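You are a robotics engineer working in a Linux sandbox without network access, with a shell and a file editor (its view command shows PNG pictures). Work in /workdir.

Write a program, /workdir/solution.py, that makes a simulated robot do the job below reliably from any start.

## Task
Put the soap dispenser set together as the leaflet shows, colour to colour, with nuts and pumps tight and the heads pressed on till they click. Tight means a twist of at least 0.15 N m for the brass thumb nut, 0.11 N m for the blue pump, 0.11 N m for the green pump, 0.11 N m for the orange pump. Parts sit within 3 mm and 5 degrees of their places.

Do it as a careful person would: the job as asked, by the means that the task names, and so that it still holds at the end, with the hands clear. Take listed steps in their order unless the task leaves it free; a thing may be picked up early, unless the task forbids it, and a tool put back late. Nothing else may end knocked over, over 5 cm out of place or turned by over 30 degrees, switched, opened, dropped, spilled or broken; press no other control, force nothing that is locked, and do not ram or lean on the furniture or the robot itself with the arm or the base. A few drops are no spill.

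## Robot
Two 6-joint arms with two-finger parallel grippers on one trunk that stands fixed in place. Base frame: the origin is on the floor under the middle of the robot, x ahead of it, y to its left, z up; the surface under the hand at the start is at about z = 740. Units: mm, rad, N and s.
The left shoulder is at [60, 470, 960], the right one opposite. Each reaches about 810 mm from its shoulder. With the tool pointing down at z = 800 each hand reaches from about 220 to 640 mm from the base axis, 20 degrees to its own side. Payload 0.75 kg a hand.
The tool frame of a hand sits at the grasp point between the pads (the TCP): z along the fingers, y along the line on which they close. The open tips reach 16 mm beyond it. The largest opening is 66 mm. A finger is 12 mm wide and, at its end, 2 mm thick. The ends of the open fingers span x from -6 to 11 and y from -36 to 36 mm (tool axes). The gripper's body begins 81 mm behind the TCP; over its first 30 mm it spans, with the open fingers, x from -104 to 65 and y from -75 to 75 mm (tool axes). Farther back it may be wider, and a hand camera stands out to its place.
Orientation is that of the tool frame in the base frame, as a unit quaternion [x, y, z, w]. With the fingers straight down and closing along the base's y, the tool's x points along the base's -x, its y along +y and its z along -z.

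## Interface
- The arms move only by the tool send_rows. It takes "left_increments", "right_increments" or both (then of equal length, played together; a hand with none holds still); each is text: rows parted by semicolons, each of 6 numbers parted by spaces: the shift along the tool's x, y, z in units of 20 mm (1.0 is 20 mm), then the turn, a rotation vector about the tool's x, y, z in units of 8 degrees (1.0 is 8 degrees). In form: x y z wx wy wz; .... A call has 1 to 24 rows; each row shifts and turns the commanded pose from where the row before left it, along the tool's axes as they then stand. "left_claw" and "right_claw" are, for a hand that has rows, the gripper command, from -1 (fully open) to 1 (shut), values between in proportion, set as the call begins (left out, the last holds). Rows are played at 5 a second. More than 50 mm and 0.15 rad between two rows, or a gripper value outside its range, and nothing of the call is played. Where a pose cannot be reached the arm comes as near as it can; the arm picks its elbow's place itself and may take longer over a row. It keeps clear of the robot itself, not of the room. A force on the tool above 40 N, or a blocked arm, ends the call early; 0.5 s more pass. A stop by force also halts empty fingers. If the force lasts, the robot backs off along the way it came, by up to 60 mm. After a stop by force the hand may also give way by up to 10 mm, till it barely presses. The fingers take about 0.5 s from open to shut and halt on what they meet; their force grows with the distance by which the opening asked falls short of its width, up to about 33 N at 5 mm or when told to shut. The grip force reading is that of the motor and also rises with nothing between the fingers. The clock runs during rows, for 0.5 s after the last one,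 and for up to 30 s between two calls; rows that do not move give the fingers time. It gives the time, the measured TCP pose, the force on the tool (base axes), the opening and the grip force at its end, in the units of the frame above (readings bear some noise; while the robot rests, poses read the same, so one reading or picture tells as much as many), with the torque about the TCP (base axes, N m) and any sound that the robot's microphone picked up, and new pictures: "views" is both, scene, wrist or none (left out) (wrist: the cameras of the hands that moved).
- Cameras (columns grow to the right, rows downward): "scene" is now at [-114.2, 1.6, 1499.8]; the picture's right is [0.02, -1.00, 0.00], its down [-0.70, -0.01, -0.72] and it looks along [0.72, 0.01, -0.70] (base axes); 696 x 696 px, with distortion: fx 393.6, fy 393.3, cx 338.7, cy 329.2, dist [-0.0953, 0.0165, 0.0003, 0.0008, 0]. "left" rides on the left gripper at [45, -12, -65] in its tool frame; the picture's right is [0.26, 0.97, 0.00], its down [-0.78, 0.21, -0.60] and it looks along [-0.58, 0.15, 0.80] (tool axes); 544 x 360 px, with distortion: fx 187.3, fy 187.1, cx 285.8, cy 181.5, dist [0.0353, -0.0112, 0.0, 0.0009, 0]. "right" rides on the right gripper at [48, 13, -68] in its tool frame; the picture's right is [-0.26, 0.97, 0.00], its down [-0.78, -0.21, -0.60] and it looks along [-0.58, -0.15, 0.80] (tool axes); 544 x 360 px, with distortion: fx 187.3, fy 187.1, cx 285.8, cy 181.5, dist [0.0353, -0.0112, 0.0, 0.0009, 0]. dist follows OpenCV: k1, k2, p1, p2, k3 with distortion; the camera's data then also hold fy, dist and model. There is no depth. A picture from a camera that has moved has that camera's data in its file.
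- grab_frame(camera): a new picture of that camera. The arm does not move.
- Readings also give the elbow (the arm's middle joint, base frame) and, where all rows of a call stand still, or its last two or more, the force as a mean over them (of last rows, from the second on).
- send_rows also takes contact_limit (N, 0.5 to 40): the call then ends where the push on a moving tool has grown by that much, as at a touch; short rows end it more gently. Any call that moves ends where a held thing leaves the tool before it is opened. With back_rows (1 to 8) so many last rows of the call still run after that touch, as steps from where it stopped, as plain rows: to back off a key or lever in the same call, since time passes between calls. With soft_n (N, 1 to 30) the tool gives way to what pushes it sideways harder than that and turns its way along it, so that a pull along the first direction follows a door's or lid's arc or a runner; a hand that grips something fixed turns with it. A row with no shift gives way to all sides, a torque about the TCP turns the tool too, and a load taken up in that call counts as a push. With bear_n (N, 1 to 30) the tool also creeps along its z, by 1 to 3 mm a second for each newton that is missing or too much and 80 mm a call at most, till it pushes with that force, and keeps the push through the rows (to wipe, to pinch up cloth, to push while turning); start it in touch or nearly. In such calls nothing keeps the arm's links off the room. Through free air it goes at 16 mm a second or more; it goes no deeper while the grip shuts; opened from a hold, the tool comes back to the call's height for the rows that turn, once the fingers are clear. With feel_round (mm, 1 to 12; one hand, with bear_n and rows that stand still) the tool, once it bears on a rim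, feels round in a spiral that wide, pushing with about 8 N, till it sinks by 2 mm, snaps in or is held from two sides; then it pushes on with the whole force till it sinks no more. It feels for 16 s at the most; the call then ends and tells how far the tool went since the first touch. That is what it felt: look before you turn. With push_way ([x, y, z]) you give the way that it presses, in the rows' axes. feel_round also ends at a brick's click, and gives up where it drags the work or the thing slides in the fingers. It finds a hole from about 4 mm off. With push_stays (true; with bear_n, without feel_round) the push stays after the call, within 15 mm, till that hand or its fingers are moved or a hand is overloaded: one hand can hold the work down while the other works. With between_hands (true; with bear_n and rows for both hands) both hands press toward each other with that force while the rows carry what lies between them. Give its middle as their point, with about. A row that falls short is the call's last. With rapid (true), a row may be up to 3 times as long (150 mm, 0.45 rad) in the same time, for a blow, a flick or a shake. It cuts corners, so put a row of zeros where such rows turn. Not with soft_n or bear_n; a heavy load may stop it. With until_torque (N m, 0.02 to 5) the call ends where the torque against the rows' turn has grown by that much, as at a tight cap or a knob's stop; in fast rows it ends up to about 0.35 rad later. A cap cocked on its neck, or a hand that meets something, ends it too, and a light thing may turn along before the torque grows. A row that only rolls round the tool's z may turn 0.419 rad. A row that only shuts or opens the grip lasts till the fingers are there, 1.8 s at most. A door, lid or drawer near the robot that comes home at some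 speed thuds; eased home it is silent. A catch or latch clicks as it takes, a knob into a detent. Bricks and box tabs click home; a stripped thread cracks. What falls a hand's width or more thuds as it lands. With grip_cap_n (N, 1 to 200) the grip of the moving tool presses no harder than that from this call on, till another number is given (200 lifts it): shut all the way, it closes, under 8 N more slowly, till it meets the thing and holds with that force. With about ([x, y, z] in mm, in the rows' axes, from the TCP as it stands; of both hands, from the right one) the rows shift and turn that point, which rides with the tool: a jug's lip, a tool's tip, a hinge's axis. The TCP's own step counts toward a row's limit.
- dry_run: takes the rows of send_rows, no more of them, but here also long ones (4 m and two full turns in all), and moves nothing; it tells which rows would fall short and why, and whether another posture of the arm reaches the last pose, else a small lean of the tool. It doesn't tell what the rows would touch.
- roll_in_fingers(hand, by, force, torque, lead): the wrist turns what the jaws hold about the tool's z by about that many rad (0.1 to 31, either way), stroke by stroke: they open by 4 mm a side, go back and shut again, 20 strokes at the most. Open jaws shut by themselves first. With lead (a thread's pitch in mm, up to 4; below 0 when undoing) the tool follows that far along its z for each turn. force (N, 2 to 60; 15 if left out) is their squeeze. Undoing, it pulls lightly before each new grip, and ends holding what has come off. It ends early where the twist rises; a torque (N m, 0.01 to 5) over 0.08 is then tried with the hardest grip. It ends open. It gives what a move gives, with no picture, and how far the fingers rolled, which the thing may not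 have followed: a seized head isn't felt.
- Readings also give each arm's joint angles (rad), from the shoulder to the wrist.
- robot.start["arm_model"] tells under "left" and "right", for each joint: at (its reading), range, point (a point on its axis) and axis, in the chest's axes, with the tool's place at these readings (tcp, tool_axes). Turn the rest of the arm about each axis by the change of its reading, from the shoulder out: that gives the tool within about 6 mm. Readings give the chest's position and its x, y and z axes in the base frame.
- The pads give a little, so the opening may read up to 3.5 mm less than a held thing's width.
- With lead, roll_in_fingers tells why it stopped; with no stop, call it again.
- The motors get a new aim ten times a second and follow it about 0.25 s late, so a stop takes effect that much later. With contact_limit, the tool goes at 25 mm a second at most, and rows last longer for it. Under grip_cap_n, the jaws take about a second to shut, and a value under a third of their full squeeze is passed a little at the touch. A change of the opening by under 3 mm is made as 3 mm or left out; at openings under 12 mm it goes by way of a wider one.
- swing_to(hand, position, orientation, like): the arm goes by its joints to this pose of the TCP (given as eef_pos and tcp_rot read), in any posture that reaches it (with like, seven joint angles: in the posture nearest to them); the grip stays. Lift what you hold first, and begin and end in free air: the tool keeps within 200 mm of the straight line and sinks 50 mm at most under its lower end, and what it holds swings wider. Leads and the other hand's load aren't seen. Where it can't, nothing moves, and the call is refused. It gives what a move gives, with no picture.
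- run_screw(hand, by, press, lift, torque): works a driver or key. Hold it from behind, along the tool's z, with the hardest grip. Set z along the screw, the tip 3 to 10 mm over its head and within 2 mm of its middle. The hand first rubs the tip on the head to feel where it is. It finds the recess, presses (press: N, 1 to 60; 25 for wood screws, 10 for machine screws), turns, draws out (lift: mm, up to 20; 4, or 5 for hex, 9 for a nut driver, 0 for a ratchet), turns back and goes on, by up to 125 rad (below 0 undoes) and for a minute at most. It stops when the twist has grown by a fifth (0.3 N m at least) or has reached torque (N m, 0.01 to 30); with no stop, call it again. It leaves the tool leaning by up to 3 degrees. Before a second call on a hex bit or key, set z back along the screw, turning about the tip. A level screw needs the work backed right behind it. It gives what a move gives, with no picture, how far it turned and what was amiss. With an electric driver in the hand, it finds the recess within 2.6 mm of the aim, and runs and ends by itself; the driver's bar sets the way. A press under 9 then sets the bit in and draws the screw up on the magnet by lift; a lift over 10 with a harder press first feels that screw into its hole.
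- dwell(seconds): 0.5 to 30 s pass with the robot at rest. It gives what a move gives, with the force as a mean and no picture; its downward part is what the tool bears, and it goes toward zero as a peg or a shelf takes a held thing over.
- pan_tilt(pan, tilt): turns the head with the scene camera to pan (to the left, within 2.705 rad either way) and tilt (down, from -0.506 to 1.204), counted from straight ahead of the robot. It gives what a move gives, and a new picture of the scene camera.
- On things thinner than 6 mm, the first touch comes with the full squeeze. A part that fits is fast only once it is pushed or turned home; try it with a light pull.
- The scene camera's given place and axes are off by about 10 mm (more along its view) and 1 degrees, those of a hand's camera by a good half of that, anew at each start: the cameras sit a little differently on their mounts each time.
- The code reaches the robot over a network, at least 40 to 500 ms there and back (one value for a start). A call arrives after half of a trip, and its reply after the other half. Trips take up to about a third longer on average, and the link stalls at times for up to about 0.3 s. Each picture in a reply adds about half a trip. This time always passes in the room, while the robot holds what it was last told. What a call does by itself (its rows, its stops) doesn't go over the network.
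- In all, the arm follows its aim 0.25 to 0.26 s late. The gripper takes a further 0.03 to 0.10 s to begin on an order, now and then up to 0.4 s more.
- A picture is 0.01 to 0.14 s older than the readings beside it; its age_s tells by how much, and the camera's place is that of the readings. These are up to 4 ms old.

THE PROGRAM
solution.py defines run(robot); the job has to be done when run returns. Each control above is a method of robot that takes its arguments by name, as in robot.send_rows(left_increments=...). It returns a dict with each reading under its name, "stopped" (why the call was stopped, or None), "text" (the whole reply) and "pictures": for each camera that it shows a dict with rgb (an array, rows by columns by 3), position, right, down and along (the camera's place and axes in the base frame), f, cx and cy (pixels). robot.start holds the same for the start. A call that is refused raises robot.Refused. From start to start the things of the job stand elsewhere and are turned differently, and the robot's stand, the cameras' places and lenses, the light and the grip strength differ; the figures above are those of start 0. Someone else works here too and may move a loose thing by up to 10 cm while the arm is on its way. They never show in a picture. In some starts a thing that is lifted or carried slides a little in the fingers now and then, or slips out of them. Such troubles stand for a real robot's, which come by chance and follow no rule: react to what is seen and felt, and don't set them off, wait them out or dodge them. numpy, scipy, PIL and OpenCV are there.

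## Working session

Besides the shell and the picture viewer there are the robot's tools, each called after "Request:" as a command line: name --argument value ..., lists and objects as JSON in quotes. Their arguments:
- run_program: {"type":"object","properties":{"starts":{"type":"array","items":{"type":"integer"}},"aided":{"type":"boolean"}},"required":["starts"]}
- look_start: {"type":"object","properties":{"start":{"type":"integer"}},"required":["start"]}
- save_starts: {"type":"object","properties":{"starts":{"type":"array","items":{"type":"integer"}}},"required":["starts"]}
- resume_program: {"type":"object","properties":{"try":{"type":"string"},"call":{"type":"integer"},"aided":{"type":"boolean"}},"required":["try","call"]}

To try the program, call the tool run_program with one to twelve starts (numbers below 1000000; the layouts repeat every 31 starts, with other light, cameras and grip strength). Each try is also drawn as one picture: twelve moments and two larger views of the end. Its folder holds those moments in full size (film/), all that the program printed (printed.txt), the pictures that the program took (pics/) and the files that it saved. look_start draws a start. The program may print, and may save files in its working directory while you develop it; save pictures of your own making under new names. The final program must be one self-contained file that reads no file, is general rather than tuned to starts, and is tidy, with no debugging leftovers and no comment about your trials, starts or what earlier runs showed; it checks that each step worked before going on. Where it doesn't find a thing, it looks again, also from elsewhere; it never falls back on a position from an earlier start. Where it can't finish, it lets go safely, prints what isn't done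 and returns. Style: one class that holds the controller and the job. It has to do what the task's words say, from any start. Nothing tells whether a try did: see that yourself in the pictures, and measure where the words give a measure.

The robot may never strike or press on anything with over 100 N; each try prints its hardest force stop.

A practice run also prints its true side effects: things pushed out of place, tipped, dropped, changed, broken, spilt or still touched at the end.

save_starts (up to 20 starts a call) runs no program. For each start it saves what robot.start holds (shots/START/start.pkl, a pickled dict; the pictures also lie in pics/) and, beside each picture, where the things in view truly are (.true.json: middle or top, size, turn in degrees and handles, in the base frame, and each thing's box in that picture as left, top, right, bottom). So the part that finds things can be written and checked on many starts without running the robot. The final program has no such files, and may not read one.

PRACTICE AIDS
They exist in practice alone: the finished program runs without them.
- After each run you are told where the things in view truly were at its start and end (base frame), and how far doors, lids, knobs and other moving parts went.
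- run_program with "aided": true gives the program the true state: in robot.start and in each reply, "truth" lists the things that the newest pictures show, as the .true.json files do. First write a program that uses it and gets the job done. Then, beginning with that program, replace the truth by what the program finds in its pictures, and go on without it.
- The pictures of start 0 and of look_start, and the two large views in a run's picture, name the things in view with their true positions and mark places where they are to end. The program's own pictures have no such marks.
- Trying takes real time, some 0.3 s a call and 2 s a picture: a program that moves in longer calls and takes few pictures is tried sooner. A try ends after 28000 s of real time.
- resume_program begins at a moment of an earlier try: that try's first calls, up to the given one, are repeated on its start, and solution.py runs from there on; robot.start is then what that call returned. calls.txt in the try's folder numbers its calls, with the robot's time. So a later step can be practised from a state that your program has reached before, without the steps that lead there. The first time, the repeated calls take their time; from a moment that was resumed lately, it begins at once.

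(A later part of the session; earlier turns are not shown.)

```bash
cd /workdir && cat src/d_plan.py src/e_motion.py
```

```text
# ----------------------------------------------------------------- planning

ROBOT_FRONT, ROBOT_DECK = 165.0, 850.0
PARKED = np.array([-0.2, -0.25, 1.6, 0.0, 1.4, 0.0])
STANDOFF, SLACK = 45.0, 12.0
DETOUR, ONWARD_UNKNOWN = 3.0, 25.0
SYMMETRY = {"bottle": 180, "bar": 180, "nut": 10, "pump": 10, "head": 360, "holder": 180, "stand": 180}
LIFT = {"bottle": 45.0, "bar": 45.0, "nut": 30.0, "pump": 115.0, "head": 30.0}
TURNED_WIDTH = {"nut": 24, "pump": 30, "head": 26}
SWEEP = np.array([1.1, 1.0, 0.8, 0.6, 0.7, 0.3])


def clearance(balls, poses, things, floor=TABLE, ample=30.0):
    """For each pose, how far balls that ride on it stay from the table, the robot's deck and the things."""
    points = balls[:, :3] @ poses[:, :3, :3].transpose(0, 2, 1) + poses[:, None, :3, 3]
    radii = balls[:, 3]
    deck = np.maximum(points[..., 0] - ROBOT_FRONT, points[..., 2] - ROBOT_DECK) + 10
    free = np.minimum((np.minimum(points[..., 2] - floor, deck) - radii).min(1), ample)
    low, high = points.min(1) - radii.max() - ample, points.max(1) + radii.max() + ample
    for thing in things:
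        corners = apply(thing.T, thing.shape.corners)
        near = np.flatnonzero((low < corners.max(0)).all(1) & (high > corners.min(0)).all(1) & (free > -4))
        local = apply(inverse(thing.T), points[near])
        outside = np.maximum(thing.shape.low - local, local - thing.shape.high).max(2)
        row, ball = np.nonzero(outside - radii < free[near, None])
        if len(row):
            gaps = np.min([distance_to(piece, local[row, ball]) for piece in thing.shape.pieces], 0)
            np.minimum.at(free, near[row], gaps - radii[ball])
    return free


def grasp(spot, azimuth, tilt, roll, depth=0.0, side=0.0):
    """The tool's pose in a part's frame, from angles in degrees; the pads meet at the spot."""
    axes = rot_z(np.radians(azimuth)) @ rot_x(np.radians(side)) @ tool_axes(0, *np.radians([tilt, roll]))
    return pose(axes, np.array(spot, float) - axes @ (PAD - [0, 0, depth]))


def carried(shape, grip):
    """The balls of a held part in the tool frame."""
    balls = part_balls(shape)
    return np.c_[apply(grip, balls[:, :3]), balls[:, 3]]


def awkwardness(q):
    """A cost of postures near full stretch, a straight wrist or a joint's end; infinite where out of reach."""
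    margin = np.minimum(q - JOINT_LOW, JOINT_HIGH - q)[..., 3:].min(-1)
    cost = (8 * np.maximum(1.0 - q[..., 2], 0) + 8 * np.maximum(0.35 - np.abs(q[..., 4]), 0)
            + 15 * np.maximum(0.2 - margin, 0) + 0.6 * (q[..., 4] < 0) + 0.1 * np.abs(q[..., 3]) + 0.05 * np.abs(q[..., 5]))
    return np.nan_to_num(cost, nan=np.inf)


def rate(hand, poses, balls, things, floor=TABLE, least=1.5, near=None):
    """The best posture for each tool pose, and a cost that is infinite where it is out of reach or not free."""
    options = postures(hand, poses)
    costs = awkwardness(options)
    if near is not None:
        costs += 0.3 * np.nan_to_num(np.abs(options - near)[..., 3:].sum(-1))
    row, flip = np.arange(len(poses)), costs.argmin(1)
    cost = costs[row, flip]
    able = np.flatnonzero(np.isfinite(cost))
    for some in np.split(able, np.arange(500, len(able), 500)) if len(able) and things is not None else ():
        room = clearance(balls, poses[some], things, floor)
        cost[some] += np.where(room < least, np.inf, 15 / np.maximum(room + 1, 1))
    return options[row, flip], cost


def raised(hand, q, rise):
    """A posture like q with the tool higher up, and nearer to the shoulder if it has to be."""
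    T = forward(hand, q)
    inward = unit((SHOULDER[hand] - T[:3, 3]) * [1, 1, 0])
    for share in (0, 0.3, 0.7):
        path = joint_path(hand, straight(T, shifted(T, rise * (UP + share * inward)), 25), q)
        if path and path[-1][2] > min(q[2], 0.6):
            return path[-1]
    return np.maximum(q - [0, rise / 450, 0, 0, 0, 0], JOINT_LOW)


def route(hand, start, goal, balls, things, floor=TABLE):
    """Postures to swing through from one to another, no higher than need be; None if there is no free way."""
    def room(stops):
        steps = [np.linspace(a, b, int(np.abs((b - a) * SWEEP).max() / 0.04) + 2) for a, b in zip(stops, stops[1:])]
        return clearance(balls, np.array([forward(hand, q) for q in np.vstack(steps)]), things, floor).min()

    needs = [min(room([q, q]) - 2, 20) for q in (start, goal)]
    if room([start, goal]) >= min(needs) and (min(needs) >= 16 or np.abs(goal - start).max() < 0.3):
        return [goal]
    ends = [[], []]
    for rise in (30, 60, 100, 150, 210, 280):
        for side, q in enumerate((start, goal)):
            high = raised(hand, q, rise)
            if room([q, high]) >= needs[side]:
                ends[side].append(high)
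        for way in ([*ends[0][-1:], goal], [*ends[1][-1:], goal], [*ends[0][-1:], *ends[1][-1:], goal]):
            high = ([start] * (len(way) < 3) + way)[:2 + (len(way) < 3)]
            if len(way) > 1 and room([start] + way) >= min(needs) and room(high) >= 16:
                return way
    return None


def way_out(hand, q, balls, things, ways):
    """Of ways, each a list of shifts from the tool's pose at q, the one with most room; None if none is free."""
    T = forward(hand, q)
    least = min(clearance(balls, T[None], things)[0] - 1.0, 1.0)
    best, most = None, -np.inf
    for rank, shifts in enumerate(ways):
        stops = [T] + [shifted(T, shift) for shift in shifts]
        poses = [step for a, b in zip(stops, stops[1:]) for step in straight(a, b, 7)]
        path = joint_path(hand, poses, q)
        room = clearance(balls, np.array(poses), things)
        if path and room.min() >= least and room[-1] > 6:
            worth = np.minimum(room, 6).mean() + np.minimum(room, 1).min() + 0.3 * min(room[-1], 18) - 0.1 * rank
            if worth > most:
                best, most = Record(stops=stops[1:], q=path[-1]), worth
    return best


def ways_back(T):
    """Ways for an empty hand to come to a grasp or to leave it."""
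    back = -STANDOFF * T[:3, 2]
    return [[back, back + 25 * UP], [back], [back, 2 * back], [back, back + 60 * UP], [back, 3 * back],
            [back, back + 110 * UP], [back / 2, back / 2 + 60 * UP]]


def ways_up(T):
    """Ways to take a part from where it lies."""
    level = [np.array([np.cos(a), np.sin(a), 0]) for a in np.arange(0, 6.2, np.pi / 4)]
    return ([[50 * UP], [130 * UP], [15 * UP, 15 * UP - 70 * T[:3, 2]], [4 * UP, 4 * UP - 110 * T[:3, 2]]]
            + [[6 * UP, 6 * UP + far * way, 50 * UP + far * way] for far in (25, 70) for way in level])


def aimed_at(target, distance, azimuths, tilts, rolls):
    """Tool poses that point at a target, from angles in degrees."""
    axes = [tool_axes(*np.radians([a, t, r])) for a in azimuths for t in tilts for r in rolls]
    return np.array([pose(R, target - distance * R[:, 2]) for R in axes])


def grasp_rows(kind):
    """The grasps of a kind of thing. Those that can't fit a part serve to fetch it out of a tight place."""
    def family(spot, width, cost, tilts, azimuths=(0,), skews=(0,), sides=(0,), depths=(0,), fits=-1, wider=0):
        return [Record(pose=grasp(spot, azimuth, tilt, roll + skew, depth, side), width=width, fits=tilt <= fits,
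                       opening=width + SLACK + wider + abs(skew) // 4,
                       cost=cost + abs(skew) / 12 + abs(side) / 8 - depth / 3)
                for azimuth in azimuths for tilt in tilts for roll in (0, 180)
                for skew in skews for side in sides for depth in depths]

    def either_way(*azimuths):
        return sorted({(sign * azimuth + half) % 360 for azimuth in azimuths for sign in (1, -1) for half in (0, 180)})

    if kind == "holder":
        return [row for y in (103, -103) for z in (45, 60) for row in family((-8, y, z), 4, 0, range(35, 86, 5), wider=6)]
    if kind == "stand":
        return family((0, POSTS[0], 80), 13, 0, range(40, 81, 10), range(0, 360, 15), wider=6)
    if kind == "bottle":
        return family((0, 0, 109), 22, 0, range(0, 121, 10), range(0, 180, 10), fits=90)
    if kind == "bar":
        return [row for y in (0, -15, 15) for tilt in range(0, 46, 3)
                for row in family((0, y, 3), 42, abs(y) / 5 + tilt / 40, [tilt], [90], depths=(0, -5.5), fits=90)]
    if kind == "nut":
        return (family((0, 0, 12), 24, 0, range(0, 181, 5), fits=90)
                + family((0, 0, 12), 24, 1, range(20, 56, 5), skews=(-36, -24, -12, 12, 24, 36), depths=(-3,)))
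    if kind == "pump":
        across = range(35, 146, 10)
        return (family((0, 0, 9), 30, 0, range(30, 151, 6), fits=90) + family((0, 0, -10), 12, 1.5, across)
                + family((0, 0, 9), 30, 1.5, across, skews=(-28, -14, 14, 28)) + family((0, 0, 35), 8, 5, across)
                + [row for z in (-38, -60, -86) for row in family((0, 0, z), 4, 2 - z / 25, across, skews=range(-40, 41, 20))])
    cap, spout, steep = (0, 0, 17), (25, 0, 18.2), [*range(0, 56, 10), *range(130, 181, 10)]
    return ([row for skew in (0, 10, 20)
             for row in family(cap, 26, skew / 20, range(0, 181, 10), either_way(skew), depths=(0, -3.5), fits=90)]
            + family(cap, 26, 1, steep, either_way(0, 15, 30), sides=(-24, -12, 12, 24), depths=(-1.5,), wider=2)
            + family(cap, 26, 3, steep, either_way(33, 46), depths=(0, -3.5), wider=12)
            + family((11.2, 0, 18), 48, 5, steep, either_way(90, 75), depths=(-2,))
            + family(spout, 10, 4, steep, either_way(0, 15, 30), depths=(-3,), wider=2)
            + family((0, 0, 5), 16, 0, range(110, 181, 10), either_way(60, 75, 90))
            + family((23, 0, 18.2), 6, -9, [0], range(-30, 211, 15), sides=[90], fits=90))


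def table_of(kind, rows):
    """Grasps as arrays, each in all the turns that leave the thing the same."""
    spins = np.array([pose(rot_z(np.radians(turn))) for turn in range(0, 360, SYMMETRY[kind])])
    poses, widths, openings, costs, fits = (np.array([vars(row)[key] for row in rows])
                                            for key in ("pose", "width", "opening", "cost", "fits"))
    sight = np.degrees(np.arccos(np.clip(-poses[:, 2, :3] @ unit(PAD - [48, 0, -68]), -1, 1)))
    fitting = np.where(fits, 0.08 * np.maximum(40 - sight, 0) + 0.1 * np.maximum(sight - 75, 0), np.inf)
    return Record(poses=spins[None] @ poses[:, None], widths=widths, openings=openings, costs=costs, fitting=fitting)


@lru_cache(maxsize=None)
def grasp_table(kind):
    """The grasps of a kind of thing that the open hand can take up."""
    aloft = Record(shape=next(shape for shape in SHAPES.values() if shape.kind == kind), T=pose(None, (2000, 0, 2000)))

    def room(row, gap, *backs):
        poses = np.array([aloft.T @ row.pose @ pose(None, -back * UP) for back in backs])
        return clearance(hand_balls(gap), poses, [aloft]).min()

    return table_of(kind, [row for row in grasp_rows(kind) if room(row, row.opening, 0, 10, 25) > 1.5
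                           and (row.opening > row.width + SLACK or room(row, row.width, 0) > 1.5 * row.fits - 2.5)])


def hold_costs(hand, table, T, things, lift=12.0, extra=0.0, near=None):
    """Cost and posture of each grasp of a thing at a pose, with room to draw back and lift. Without things, by reach."""
    tools = T @ table.poses
    cost, q = np.full(tools.shape[:2], np.inf), np.zeros(tools.shape[:2] + (6,))
    corners = np.array([(x, y, z, 1) for x, side, z in ((-110, 18, -98), (62, 20, -74), (0, 70, -80)) for y in (side, -side)])
    able = ((tools[..., 2, :] @ corners.T).min(-1) > TABLE + 8) & np.isfinite(table.costs + extra)[:, None]
    for opening in np.unique(table.openings[able.any(1)]):
        some = able & (table.openings == opening)[:, None]
        q[some], cost[some] = rate(hand, tools[some], hand_balls(opening), things, near=near)
        for away in () if things is None else (tools @ pose(None, -25 * UP), pose(None, lift * UP) @ tools):
            some &= np.isfinite(cost)
            if some.any():
                cost[some] = 0.75 * cost[some] + 0.25 * rate(hand, away[some], hand_balls(opening), things, least=0.5)[1]
    row, spin = np.arange(len(cost)), cost.argmin(1)
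    return cost[row, spin] + extra, q[row, spin]


def pick_cost(shape, T, things):
    table = grasp_table(shape.kind)
    return min(hold_costs(hand, table, T, things, extra=table.costs)[0].min() for hand in HANDS)


def fitting_costs(shape, goals, things):
    """For each hand and grasp, the cost of fitting a part at the best of its goals, given as (cost, pose)."""
    table = grasp_table(shape.kind)
    return {hand: table.costs + np.min([cost + hold_costs(hand, table, T, things, LIFT[shape.kind], table.fitting)[0]
                                        for cost, T in goals], 0) for hand in HANDS}


def free_places(shape, T, things, area):
    """Poses in which a part that is at T could be laid down among the things, each with a cost."""
    spots = level_grid(*WORKSPACE, TABLE, 35).reshape(-1, 3)
    spots = spots[(spots[:, :2] @ area[:, :2].T + area[:, 2]).max(1) < 0]
    rests = RESTING[shape.kind][:1]
    if shape.kind in ("nut", "head") and lean(T) > 45:
        rests = rests + RESTING[shape.kind][-2 if shape.kind == "head" else -1:]
    places = []
    for rest in rests:
        span = SYMMETRY[shape.kind] if rest[2, 2] > 0.99 else 360
        poses = np.array([pose(rot_z(turn), spot) @ rest for spot in spots for turn in np.radians(np.arange(0, span, 45))])
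        room = clearance(part_balls(shape), poses, things, floor=0, ample=60)
        best = np.argsort(-room + 0.06 * np.abs(poses[:, 1, 3]))[:400]
        places += [((60 - room[k]) / 30, poses[k]) for k in best if room[k] > 14]
    return places


def stopovers(shape, places, holds, fittings, things):
    """Of places to lay a part down, some that one of the holds can reach, with the cost of fitting it from there."""
    table = grasp_table(shape.kind)

    def onward(place, among):
        return min(ONWARD_UNKNOWN, *(hold_costs(hand, table, place, among, extra=fittings[hand])[0].min() for hand in HANDS))

    rough = []
    for cost, place in places:
        there = min(hold_costs(hand, grasps, place, None, extra=extra)[0].min() for hand, grasps, extra in holds)
        if np.isfinite(there):
            rough.append((cost + there + onward(place, None), cost, place))
    rough.sort(key=lambda entry: entry[0])
    return [(cost + onward(place, things), place) for _, cost, place in rough[:12] + rough[12:120:6]]


def moves_of(hand, table, costs, q, T):
    return [Record(cost=costs[k], hand=hand, q=q[k], T=T, width=table.widths[k], opening=table.openings[k],
                   fits=np.isfinite(table.fitting[k])) for k in np.flatnonzero(np.isfinite(costs))]


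def pick_moves(shape, T, goals, things, later, area):
    """Ways to take a part toward its goals. With later things given, it is only to be set aside for that time."""
    table = grasp_table(shape.kind)
    picks = {hand: hold_costs(hand, table, T, things) for hand in HANDS}
    fittings = fitting_costs(shape, goals, later or things)
< truncated lines 272-306 >
... None] @ grasps
        q = postures(hand, tools.reshape(-1, 4, 4)).reshape(len(turns), -1, 2, 6)
        costs = awkwardness(q)
        steps = np.cumprod((costs < 5) & (np.abs(np.diff(q, axis=0, prepend=q[:1])).max(-1) < 0.45), 0).sum(0)
        worst = np.take_along_axis(np.maximum.accumulate(costs), np.maximum(steps - 1, 0)[None], 0)[0]
        rough = slant[:, None] + 0.6 * worst + 2.5 * np.abs(angle - turns[steps - 1]) / max(abs(angles[0]) / 4, 0.6)
        rough[steps < 2] = np.inf
        for k, flip in zip(*np.unravel_index(np.argsort(rough, None)[:60], rough.shape)):
            room = clearance(hand_balls(table.openings[rows[k]]), tools[:steps[k, flip], k], things) if steps[k, flip] else []
            free = int(np.cumprod(np.array(room) > 4).sum())
            if free > 1:
                short = abs(turns[steps[k, flip] - 1] - turns[free - 1]) / max(abs(angles[0]) / 4, 0.6)
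                moves.append(Record(cost=rough[k, flip] + 2.5 * short + 10 / room[:free].min(), hand=hand, T=T,
                                    q=q[0, k, flip], width=table.widths[rows[k]], opening=table.openings[rows[k]],
                                    fits=True, angle=turns[free - 1]))
    return moves


def first_free(moves, shape, things, lifted=True):
    """The first of the moves whose grasp can be got at and, if it is to be lifted, left again with the thing."""
    for move in moves[:150]:
        tool = forward(move.hand, move.q)
        move.grasp = inverse(move.T) @ tool
        move.entry = way_out(move.hand, move.q, hand_balls(move.opening), things + [Record(shape=shape, T=move.T)],
                             ways_back(tool))
        if move.entry and lifted:
            laden = np.vstack([hand_balls(move.width), carried(shape, inverse(move.grasp))])
            move.lift = way_out(move.hand, move.q, laden, things, ways_up(tool))
        if move.entry and (not lifted or move.lift):
            return move
    return None


def sweeps_clear(fixture, goal, things):
    """Whether a fixture that is dragged to a goal keeps off the things that don't ride on it."""
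    away = pose(None, (1000, 0, 0))
    backs = np.array([away @ inverse(T) for T in [fixture.T] + straight(fixture.T, goal, 12)])
    for thing in things:
        if not rides_on(fixture, thing):
            room = clearance(part_balls(thing.shape), backs @ thing.T, [Record(shape=fixture.shape, T=away)], floor=-99)
            if room.min() < min(room[0] - 1, 4):
                return False
    return True


def rides_on(fixture, thing):
    return ground([fixture], apply(thing.T, thing.shape.middle)) > TABLE


def drag_goals(fixture, far, turns, things, area):
    """Poses, so far away and turned by so many degrees, to which a fixture can be dragged past the things."""
    goals = [shifted(turned_about(fixture.T, fixture.T[:3, 3], np.radians(turn)), way)
             for way in (ring(far, far, 0, sides=12) if far else [0]) for turn in turns]
    return [goal for goal in goals if (area[:, :2] @ goal[:2, 3] + area[:, 2]).max() < 70 and sweeps_clear(fixture, goal, things)]


def drag_moves(fixture, goal, things):
    """Grasps with which an arm can drag a fixture to a goal."""
    table = grasp_table(fixture.shape.kind)
    moves = []
    for hand in HANDS:
        costs, q = hold_costs(hand, table, fixture.T, things)
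        for move in sorted(moves_of(hand, table, costs, q, fixture.T), key=lambda move: move.cost)[:25]:
            hold = inverse(fixture.T) @ forward(hand, move.q)
            poses = [T @ hold for T in straight(fixture.T, goal, 12)]
            path = joint_path(hand, poses, move.q)
            room = clearance(hand_balls(move.opening), np.array(poses), things).min()
            if path and room > 4:
                move.cost += awkwardness(np.array(path)).max() + 15 / room
                moves.append(move)
    return moves


# --------------------------------------------------------------- the program

STIFFNESS = np.array([72.0, 230, 260, 80, 90, 10.4])
SAG = np.array([0, 3.0, 2.15, 8, 8, 0]) / 1000
FRICTION = np.array([2.3, 3.8, 3.3, 3, 3.3, 2.6]) / 1000
FRICTION_UNDER_LOAD = 0.0015
ROW_UNITS = np.r_[[20.0] * 3, [np.radians(8)] * 3]
BAR_WEIGHT, FULL_GRIP = 2.8, 200
NO_PUSH = np.zeros(6)
ORDER = ([f"{colour} bottle" for colour in COLOURS[::-1]] + ["neck bar", "left nut", "right nut"]
         + [f"{colour} {kind}" for kind in ("pump", "head") for colour in COLOURS])

# Heights above its seat at which a part hovers, is stirred and has surely entered, for each mouth that it passes.
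MOUTHS = {"bottle": [(27, 15, 8)], "bar": [(29, 13.5, 6.5)], "nut": [(10, 1.5, 3)],
          "pump": [(114, 102, 95), (15, 5, 5)], "head": [(10, 1.5, 3)]}
# How widely a part is stirred: a radius and a turn.
STIRS = {"bottle": (2.0, 0.04), "bar": (1.2, 0.008), "nut": (1.0, 0), "pump": (1.8, 0), "head": (1.6, 0)}
# A thread's travel and pitch, the grips (N) that run it down and tighten it, and the twist (N m) to reach.
THREADS = {"nut": Record(travel=6.5, pitch=1.0, light=8, firm=18, tight=0.2),
           "pump": Record(travel=4.4, pitch=3.0, light=8, firm=16, tight=0.15)}
SNUG, LONG_STROKE, SHORT_STROKE = 0.07, 3.3, 0.8
BOTTLE_PLAY = np.radians(6.0)
SNAP_TRAVEL = 6.0
# How far, and by how many degrees, a fixture may be dragged out of the way.
DRAGS = {"pump holder": Record(distances=(35, 70, 110, 160), turns=(0, 20, -20, 40, -40)),
         "stand": Record(distances=(12, 24), turns=(0, 8, -8))}
Setback = RuntimeError


class Assembler:
    """Holds the controller, what is known of the table, and the job."""

    def __init__(self, robot):
        self.robot = robot
        self.reading = robot.start
        self.arms = {}
        for hand in HANDS:
            q = self.read_joints(hand)
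            self.arms[hand] = Record(offset=np.zeros(6), mount=MOUNTS[hand], aim=q - SAG * gravity_torque(hand, q),
                                     goal=q, drag=np.zeros(6), push=np.zeros(6),
                                     held=None, grip=None, hold=None, sight=None)
        self.things, self.homes, self.area = {}, {}, None
        self.fitted, self.done, self.lost = [], [], set()
        self.sunk, self.dragged = dict.fromkeys(ORDER, 0.0), {}
        self.trying, self.failed = None, []
        self.floor = TABLE + 125

    # ---- moving the arms

    def read_joints(self, hand):
        """The motors' angles, refined by the finer reading of the tool's place."""
        q = np.delete(np.array(self.reading[hand + "_joint angles"], float), 2)
        place = forward(hand, q)[:3, 3]
        J = jacobian(hand, q, place)[:3]
        return q + J.T @ np.linalg.solve(J @ J.T + 2e4 * np.eye(3), self.reading[hand + "_eef_pos"] - place)

    def joints(self, hand):
        return self.read_joints(hand) + self.arms[hand].offset

    def tool(self, hand):
        return forward(hand, self.joints(hand))

    def target(self, hand):
        return forward(hand, self.arms[hand].goal)

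    def gap(self, hand):
        return float(self.reading[hand + "_finger_gap"])

    def note(self, reply):
        if "time" in reply:
            self.reading = reply
        return reply

    def command_for(self, hand, q):
        """The motors' aim that brings the soft joints to q, against weight, friction and the wanted push."""
        arm = self.arms[hand]
        wrench = arm.push + np.r_[0, 0, BAR_WEIGHT * (arm.held == "neck bar"), 0, 0, 0]
        torque = jacobian(hand, q, apply(forward(hand, q), PAD)).T @ (wrench * [0.001, 0.001, 0.001, 1, 1, 1])
        load = gravity_torque(hand, q)
        friction = FRICTION + FRICTION_UNDER_LOAD * np.abs(load - torque)
        return q - arm.offset - SAG * load + arm.drag * friction + torque / STIFFNESS

    def send(self, hand, aims, **options):
        """Plays a list of the motors' aims; a stop is a setback, unless it is the one on torque that was asked for."""
        arm = self.arms[hand]
        poses = [forward(hand, aim) for aim in [arm.aim] + aims]
        rows = []
        for before, after in zip(poses, poses[1:]):
            step = to_vector(inverse(before) @ after)
            parts = int(max(np.linalg.norm(step[:3]) / 48, np.linalg.norm(step[3:]) / 0.145)) + 1
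            marks = [between(before, after, k / parts) for k in range(parts + 1)]
            rows += [to_vector(inverse(a) @ b) / ROW_UNITS for a, b in zip(marks, marks[1:])]
        arm.aim = aims[-1]
        for first in range(0, len(rows), 24):
            text = "; ".join(" ".join(f"{value:.5f}" for value in row) for row in rows[first:first + 24])
            reply = self.note(self.robot.send_rows(**{hand + "_increments": text}, **options))
            if reply["stopped"] or "out of reach" in reply["text"]:
                arm.aim, arm.goal = self.read_joints(hand), self.joints(hand)
                arm.drag, arm.push = np.zeros(6), np.zeros(6)
                if "torque grew" in (reply["stopped"] or ""):
                    break
                raise Setback(f"the {hand} arm stopped: {reply['stopped'] or 'out of reach'}")
        return reply

    def play(self, hand, path, push=None, **options):
        """Moves through joint angles; a push (N and N m, base axes) is given for each of them or for the last."""
        arm = self.arms[hand]
        pushes = arm.push if push is None else np.array(push, float)
        if pushes.ndim == 1:
            pushes = np.linspace(arm.push, pushes, len(path) + 1)[1:]
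        aims = []
        for q, arm.push in zip(path, pushes):
            arm.drag = np.clip(arm.drag + (q - arm.goal) / 0.0012, -1, 1)
            arm.goal = q
            aims.append(self.command_for(hand, q))
        return self.send(hand, aims, **options)

    def follow(self, hand, poses, **options):
        path = joint_path(hand, poses, self.arms[hand].goal)
        if path is None:
            raise Setback(f"the {hand} arm can't follow its way")
        return self.play(hand, path, **options)

    def slide(self, hand, T, step=20.0, **options):
        """Moves the tool along a straight line."""
        return self.follow(hand, straight(self.target(hand), T, step), **options)

    def settle(self, hand, tolerance=1.0, tries=5):
        """Corrects what the soft joints fell short, by their readings."""
        arm = self.arms[hand]
        extra = np.zeros(6)
        for _ in range(tries):
            miss = apply(self.target(hand), PAD) - apply(self.tool(hand), PAD)
            if np.linalg.norm(miss * [1, 1, 0.6]) < tolerance:
                break
            short = arm.goal - self.joints(hand)
            extra = (extra + 0.5 * np.clip(short, -0.008, 0.008)) * (arm.drag * np.sign(short) > 0.9)
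            arm.drag = np.clip(short / 0.002, -1, 1)
            self.send(hand, [self.command_for(hand, arm.goal) + extra])

    def swing(self, hand, q):
        """Goes by the joints, in shorter swings if need be; this also sets the commanded pose anew."""
        arm = self.arms[hand]
        length = np.abs((q - arm.goal) * SWEEP).max()
        if length < 1:
            arm.drag = np.clip((q - self.joints(hand)) / 0.002, -1, 1)
            aim = self.command_for(hand, q)
            T = forward(hand, aim)
            try:
                reply = self.note(self.robot.swing_to(
                    hand=hand, position=T[:3, 3].tolist(), like=np.insert(aim, 2, 0).tolist(),
                    orientation=Rotation.from_matrix(T[:3, :3]).as_quat().tolist()))
            except self.robot.Refused as refusal:
                if length < 0.08:
                    raise Setback(f"the {hand} arm can't swing: {refusal}") from None
            else:
                arm.aim, arm.goal = aim, q
                if reply["stopped"]:
                    arm.aim, arm.goal = self.read_joints(hand), self.joints(hand)
                    raise Setback(f"the {hand} arm stopped: {reply['stopped']}")
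                return
        halfway = [arm.goal + share * (q - arm.goal) for share in (0.5, 0.35, 0.65)]
        self.swing(hand, max(halfway, key=lambda stop: min(abs(stop[4]), 0.3)))
        self.swing(hand, q)

    def set_gap(self, hand, gap, rows=2, **options):
        claw = float(np.clip(1 - 2 * gap / OPEN, -1, 1))
        return self.send(hand, [self.arms[hand].aim] * rows, **{hand + "_claw": claw}, **options)

    def look(self, hand):
        """A new view of a hand's camera, with the fingers blanked out."""
        arm = self.arms[hand]
        view = new_view(self.send(hand, [arm.aim], views="wrist")["pictures"][hand], arm.mount)
        paint(view.hidden, view, finger_ends(self.gap(hand)).pieces + finger_roots(self.gap(hand)), np.eye(4))
        view.hidden = cv2.dilate(view.hidden, np.ones((7, 7), np.uint8))
        view.hand, view.joints = hand, self.read_joints(hand)
        view.T = camera_pose(view, arm.offset, arm.mount)
        if self.gap(hand) > OPEN - 3:
            arm.sight = Record(K=view.K, lens=view.lens, hidden=view.hidden)
        if arm.held:
            self.measure_grip(hand, view)
        return view

    def measure_grip(self, hand, view):
        """Finds the held part in the fingers, and blanks it out of the view."""
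        arm, tool = self.arms[hand], self.tool(hand)
        thing, hold = self.things[arm.held], arm.hold
        fit = fit_grip(view, thing.shape, tool, hold.grip, hold.swell or (0.0, 0.8), self.obstacles())
        if self.is_empty(hand):
            raise Setback(f"the {arm.held} isn't in the fingers")
        if fit.share > 0.3:
            arm.grip = inverse(tool) @ fit.T
            if fit.slid or not hold.swell:
                hold.grip, hold.swell = arm.grip, (fit.swell, 0.4)
        thing.T = tool @ arm.grip
        covered = paint(np.zeros_like(view.hidden), view, thing.shape.pieces, thing.T)
        view.hidden = view.hidden | cv2.dilate(covered, np.ones((7, 7), np.uint8))

    def is_empty(self, hand):
        return self.gap(hand) < max(self.arms[hand].hold.width - 8, 0.8)

    def obstacles(self, *left_out):
        """What stands on the table, but for what a hand holds and the names that are left out."""
        held = [arm.held for arm in self.arms.values()]
        return [thing for name, thing in self.things.items() if name not in held and name not in left_out]

    def balls(self, hand):
        """The hand with what it holds."""
        arm = self.arms[hand]
        balls = hand_balls(round(self.gap(hand)))
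        return np.vstack([balls, carried(self.things[arm.held].shape, arm.grip)]) if arm.held else balls

    def travel(self, hand, q):
        """Swings to joint angles by a way that is free."""
        way = route(hand, self.arms[hand].goal, q, self.balls(hand), self.obstacles(), self.floor)
        if way is None:
            raise Setback(f"the {hand} arm has no free way")
        for stop in way:
            self.swing(hand, stop)

    def park(self, hand):
        if np.abs(self.arms[hand].goal - PARKED).max() > 0.05:
            self.travel(hand, PARKED)
```

```bash
cd /workdir && sed -n 268,312p src/d_plan.py; cat src/f_survey.py
```

```text
    """Ways to take a part toward its goals. With later things given, it is only to be set aside for that time."""
    table = grasp_table(shape.kind)
    picks = {hand: hold_costs(hand, table, T, things) for hand in HANDS}
    fittings = fitting_costs(shape, goals, later or things)
    moves = [move for hand, (costs, q) in picks.items() if not later
             for move in moves_of(hand, table, costs + fittings[hand], q, T)]
    holds = []
    for hand, (costs, _) in picks.items():
        costs = costs + table.costs
        if np.isfinite(costs).any():
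            holds.append((hand, table, np.where(costs < np.sort(costs)[:120][-1] + 1e-6, costs, np.inf)))
    if holds and shape is not BAR and not any(move.cost < DETOUR + 3 for move in moves):
        stops = stopovers(shape, free_places(shape, T, things + (later or []), area), holds, fittings, later or things)
        for hand, _, extra in holds if stops else ():
            costs = np.min([cost + hold_costs(hand, table, place, things, 40, extra)[0] for cost, place in stops], 0)
            moves += moves_of(hand, table, DETOUR + costs, picks[hand][1], T)
    return moves


def put_moves(hand, hold, goals, things, lift, extra=0.0):
    """Ways to bring a part that is in a hold to one of its goals."""
    moves = []
    for cost, T in goals:
        costs, q = hold_costs(hand, hold, T, things, lift, cost + extra)
        moves += moves_of(hand, hold, costs, q, forward(hand, q[0]) @ inverse(hold.poses[0, 0]))
    return moves


def turn_moves(shape, T, angles, things):
    """Ways to turn an upright part in one stroke, by as much as can be of one of some angles."""
    table = grasp_table(shape.kind)
    rows = np.flatnonzero(np.isfinite(table.fitting) & (table.widths == TURNED_WIDTH[shape.kind]))
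    rows, spins = (index.ravel() for index in np.meshgrid(rows, np.arange(0, table.poses.shape[1], 2)))
    grasps = table.poses[rows, spins]
    slant = table.costs[rows] + 1.5 / np.maximum(-grasps[:, 2, 2], 0.01) ** 2
    moves = []
    for hand, angle in ((hand, angle) for hand in HANDS for angle in angles):
        turns = np.linspace(0, angle, int(abs(angle) / 0.17) + 2)
        tools = T @ np.array([pose(rot_z(turn)) for turn in turns])[:, None] @ grasps
        q = postures(hand, tools.reshape(-1, 4, 4)).reshape(len(turns), -1, 2, 6)
        costs = awkwardness(q)
        steps = np.cumprod((costs < 5) & (np.abs(np.diff(q, axis=0, prepend=q[:1])).max(-1) < 0.45), 0).sum(0)
        worst = np.take_along_axis(np.maximum.accumulate(costs), np.maximum(steps - 1, 0)[None], 0)[0]
        rough = slant[:, None] + 0.6 * worst + 2.5 * np.abs(angle - turns[steps - 1]) / max(abs(angles[0]) / 4, 0.6)
        rough[steps < 2] = np.inf

    # ---- finding the stand, calibrating and surveying

    def find_stand(self):
        """Finds the stand roughly with the head's camera."""
        for pan, tilt in ((0, 0.85), (0.3, 0.75), (-0.3, 0.75)):
            picture = self.note(self.robot.pan_tilt(pan=pan, tilt=tilt))["pictures"]["scene"]
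            axes = np.array([picture[name] for name in ("right", "down", "along")]).T
            view = new_view(picture, pose(axes, picture["position"]), near=False)
            fit = find_plate([view], STAND, TABLE, *WORKSPACE)
            if fit.share > 0.4:
                self.things["stand"] = Record(shape=STAND, T=fit.T)
                self.things["leaflet"] = Record(shape=LEAFLET, T=find_leaflet([view], fit.T))
                return
        raise Setback("the stand is not to be seen")

    def view_stand(self, hand, count=10):
        """Views of the stand from postures that differ as much as they can, each with the stand's edges in it."""
        stand = self.things["stand"].T
        target = apply(stand, (0, -40 * MIRROR[hand], 30))
        poses = aimed_at(target, 215, range(-180, 180, 20), (5, 20, 35, 50), range(-180, 180, 45))
        q, cost = rate(hand, poses, hand_balls(OPEN), self.obstacles(), self.floor, least=25)
        q, poses = q[cost < 3], poses[cost < 3]
        marks = np.c_[q * [5, 3, 3, 0.8, 1.5, 0.7], 3 * poses[:, :2, 2]]
        chosen = [np.argmax(np.linalg.norm(marks - marks.mean(0), axis=1))]
        while len(chosen) < count:
            chosen.append(np.argmax(np.linalg.norm(marks[:, None] - marks[chosen], axis=2).min(1)))
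        views = []
        for view in self.tour(hand, q[chosen]):
            rough = max((fit_shape([view], STAND, lambda x: nudged(T, x), (12, 12, 12, 0.05, 0.05, 0.05), (9, 6, 4, 3, 2))
                         for T in plate_guesses([view], STAND, TABLE, stand[:2, 3], (70, 70))), key=lambda fit: fit.share)
            view.match = match_edges(view, STAND, rough.T, 2) if rough.share > 0.35 else None
            views.append(view)
        return views

    def tour(self, hand, stops):
        """Views from postures, the nearest one next; those that can't be got at are left out."""
        stops = list(stops)
        while stops:
            q = stops.pop(np.argmin([np.abs((q - self.arms[hand].goal) * SWEEP).sum() for q in stops]))
            try:
                self.travel(hand, q)
            except Setback:
                continue
            yield self.look(hand)

    def calibrate(self, views):
        """Fits both arms' joint offsets and camera mounts, and the stand's pose, to views of the stand."""
        first = self.things["stand"].T
        fingers = {hand: match_fingers([view for view in views if view.hand == hand], MOUNTS[hand]) for hand in HANDS}

        def unpack(x):
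            return ({hand: (x[at:at + 6], nudged(MOUNTS[hand], x[at + 6:at + 12])) for hand, at in zip(HANDS, (3, 15))},
                    nudged(first, np.r_[x[:2], 0, 0, 0, x[2]]))

        def gaps(x):
            arms, stand = unpack(x)
            return np.concatenate([edge_gaps(view.match, inverse(camera_pose(view, *arms[view.hand])) @ stand)
                                   for view in views if view.match]
                                  + [edge_gaps(fingers[hand], inverse(arms[hand][1])) for hand in HANDS])

        spread = np.r_[25, 25, 0.03, np.tile([0.018, 0.008, 0.008, 0.05, 0.03, 0.035, 6, 5, 6, 0.008, 0.008, 0.008], 2)]
        x = zero = np.zeros(len(spread))
        for tolerance, reach in ((30, 0), (8, 0), (3, 4), (1.5, 2), (1.0, 2), (0.8, 0)):
            x, _ = robust_fit(gaps, x, zero, spread, tolerance)
            arms, stand = unpack(x)
            for view in views if reach else ():
                view.T = camera_pose(view, *arms[view.hand])
                view.match = match_edges(view, STAND, stand, reach)
        for hand, arm in self.arms.items():
            arm.goal = arm.goal - arm.offset + arms[hand][0]
            arm.offset, arm.mount = arms[hand]
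        leaflet = self.things["leaflet"]
        self.things["stand"].T, leaflet.T = stand, stand @ inverse(first) @ leaflet.T
        return min(fit_level([view for view in views if view.hand == hand], STAND, stand, reaches=(2,)).share
                   for hand in HANDS)

    def view_table(self, hand, cells, count, distances=(190, 230)):
        """Views that between them show points on the table from near by, from above and more than once."""
        sight = self.arms[hand].sight
        poses = []
        for spot in cells[np.linspace(0, len(cells) - 1, min(len(cells), 14)).astype(int)]:
            toward = np.degrees(np.arctan2(*(spot - SHOULDER[hand])[1::-1]))
            poses += [aimed_at(spot, distance, toward + np.array([0, 30, -30]), range(0, 61, 15),
                               (0, 60, -60, 120, -120, 160, -160)) for distance in distances]
        poses = np.vstack(poses)
        q, cost = rate(hand, poses, hand_balls(OPEN), self.obstacles(), self.floor, least=25)
        able = np.argsort(cost)[:min(np.isfinite(cost).sum(), 700)]
        quality = np.zeros((len(able), len(cells)))
        tall = [thing for thing in self.obstacles() if thing.shape.high[2] > 100]
        for row, T in zip(quality, poses[able]):
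            sight.T = T @ self.arms[hand].mount
            rays = sight.T[:3, 3] - cells
            distance = np.linalg.norm(rays, axis=1)
            shown = in_sight(sight, project(sight, cells), 20) & (rays @ sight.T[:3, 2] < 0)
            shown[shown] = unobstructed(sight, cells[shown], tall, 8)
            row[:] = shown * np.clip(2 - distance / 280, 0, 1) * np.minimum(1.2 * rays[:, 2] / distance, 1)
        need, stops = np.ones(len(cells)), []
        for _ in range(min(count, len(able))):
            best = np.argmax(quality @ need / (1 + 0.04 * cost[able]))
            stops.append(q[able[best]])
            need *= 1 - 0.65 * quality[best]
            quality[np.linalg.norm(poses[able, :3, 3] - poses[able[best], :3, 3], axis=1) < 30] *= 0.5
        return list(self.tour(hand, stops))

    def view_area(self, centre, reach, count):
        """Views of a stretch of the table, each hand taking its own side."""
        cells = level_grid(centre, reach, TABLE + 12, 40).reshape(-1, 3)
        views = []
        for hand in HANDS:
            side = cells[MIRROR[hand] * cells[:, 1] < 30]
            if len(side) > len(cells) / 4:
                self.park(OTHER[hand])
                if not self.arms[hand].held:
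                    self.set_gap(hand, OPEN)
                views += self.view_table(hand, side, count)
        return views

    def place(self, name, T):
        """Notes where a thing is; what is fitted to the stand goes with it."""
        motion = T @ inverse(self.things[name].T)
        self.things[name].T = T
        for other in self.fitted if name == "stand" else ():
            self.things[other].T = motion @ self.things[other].T

    def locate(self, name, views, centre, reach):
        """Finds a thing in views of a stretch of the table; False if it doesn't show."""
        shape, others = SHAPES[name], self.obstacles(name, *self.lost)
        if shape.kind in RESTING and shape is not BAR:
            fit = find_part(views, shape, others, centre, reach)
            found = fit is not None and fit.score > 0.3
        else:
            heights = (TABLE + REST.high[2], TABLE) if shape is BAR else (TABLE,)
            fit = max((find_plate(views, shape, height, centre, reach, others) for height in heights),
                      key=lambda fit: fit.share)
            found = fit.share > 0.35
        if found:
            self.things.setdefault(name, Record(shape=shape, T=fit.T))
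            self.place(name, fit.T)
        return found

    def is_on_seat(self, name, views):
        """Whether a part that was last seen by its seat is there still, seated or perched on the mouth."""
        if name not in ORDER or not self.homes or self.support_of(name) not in ["stand"] + self.fitted:
            return False
        thing, seat = self.things[name], self.seat_of(name)
        if np.linalg.norm((thing.T - seat)[:2, 3]) > 40:
            return False
        last, views = thing.T, best_views(views, apply(seat, thing.shape.middle), 4)
        turn = heading(inverse(seat) @ last) if thing.shape.kind == "head" else 0
        thing.T = seat @ pose(rot_z(turn), -self.sunk[name] * UP)
        if views and self.sits(name, views):
            self.fitted += [name] * (name not in self.fitted)
            return True
        thing.T = last
        if name in self.fitted:
            self.fitted.remove(name)
        return bool(views) and self.refit(name, views, (5, 5, 8, 0.15, 0.15, 0.15), 0.55)

    def search(self, name):
        """Looks for a thing where it was last seen, and then all over the table."""
        areas = [(*WORKSPACE, 11), (WORKSPACE[0], np.add(WORKSPACE[1], 40), 14)]
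        if name in self.things:
            thing = self.things[name]
            areas.insert(0, (apply(thing.T, thing.shape.middle)[:2], (130, 130), 5))
        views = []
        self.floor = TABLE + SHAPES[name].high[2]
        for centre, reach, count in areas:
            views += self.view_area(centre, reach, count)
            if views and (self.is_on_seat(name, views) or self.locate(name, views, centre, reach)):
                self.lost.discard(name)
                self.floor = TABLE
                return
        raise Setback(f"the {name} is not to be found")

    def survey(self):
        """Calibrates the arms and finds all things on the table."""
        for hand in HANDS:
            self.set_gap(hand, OPEN)
            self.park(hand)
        self.find_stand()
        views = []
        for hand in HANDS:
            self.park(OTHER[hand])
            views += self.view_stand(hand)
        if self.calibrate(views) < 0.4:
            raise Setback("the arms and the stand don't agree")
        views += self.view_area(*WORKSPACE, 11)
        self.things["leaflet"].T = find_leaflet(views, self.things["stand"].T)
        for name in [name for name in list(SHAPES)[1:] if not self.locate(name, views, *WORKSPACE)]:
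            self.search(name)
        self.things["rest"] = Record(shape=REST, T=shifted(self.things["neck bar"].T, -REST.high[2] * UP))
        self.things["left nut"], self.things["right nut"] = sorted(
            (self.things["left nut"], self.things["right nut"]), key=lambda nut: -nut.T[1, 3])
        self.homes = {name: thing.T for name, thing in self.things.items()}
        self.area = ConvexHull([apply(thing.T, thing.shape.middle)[:2] for thing in self.obstacles("leaflet")]).equations
        self.floor = TABLE
```

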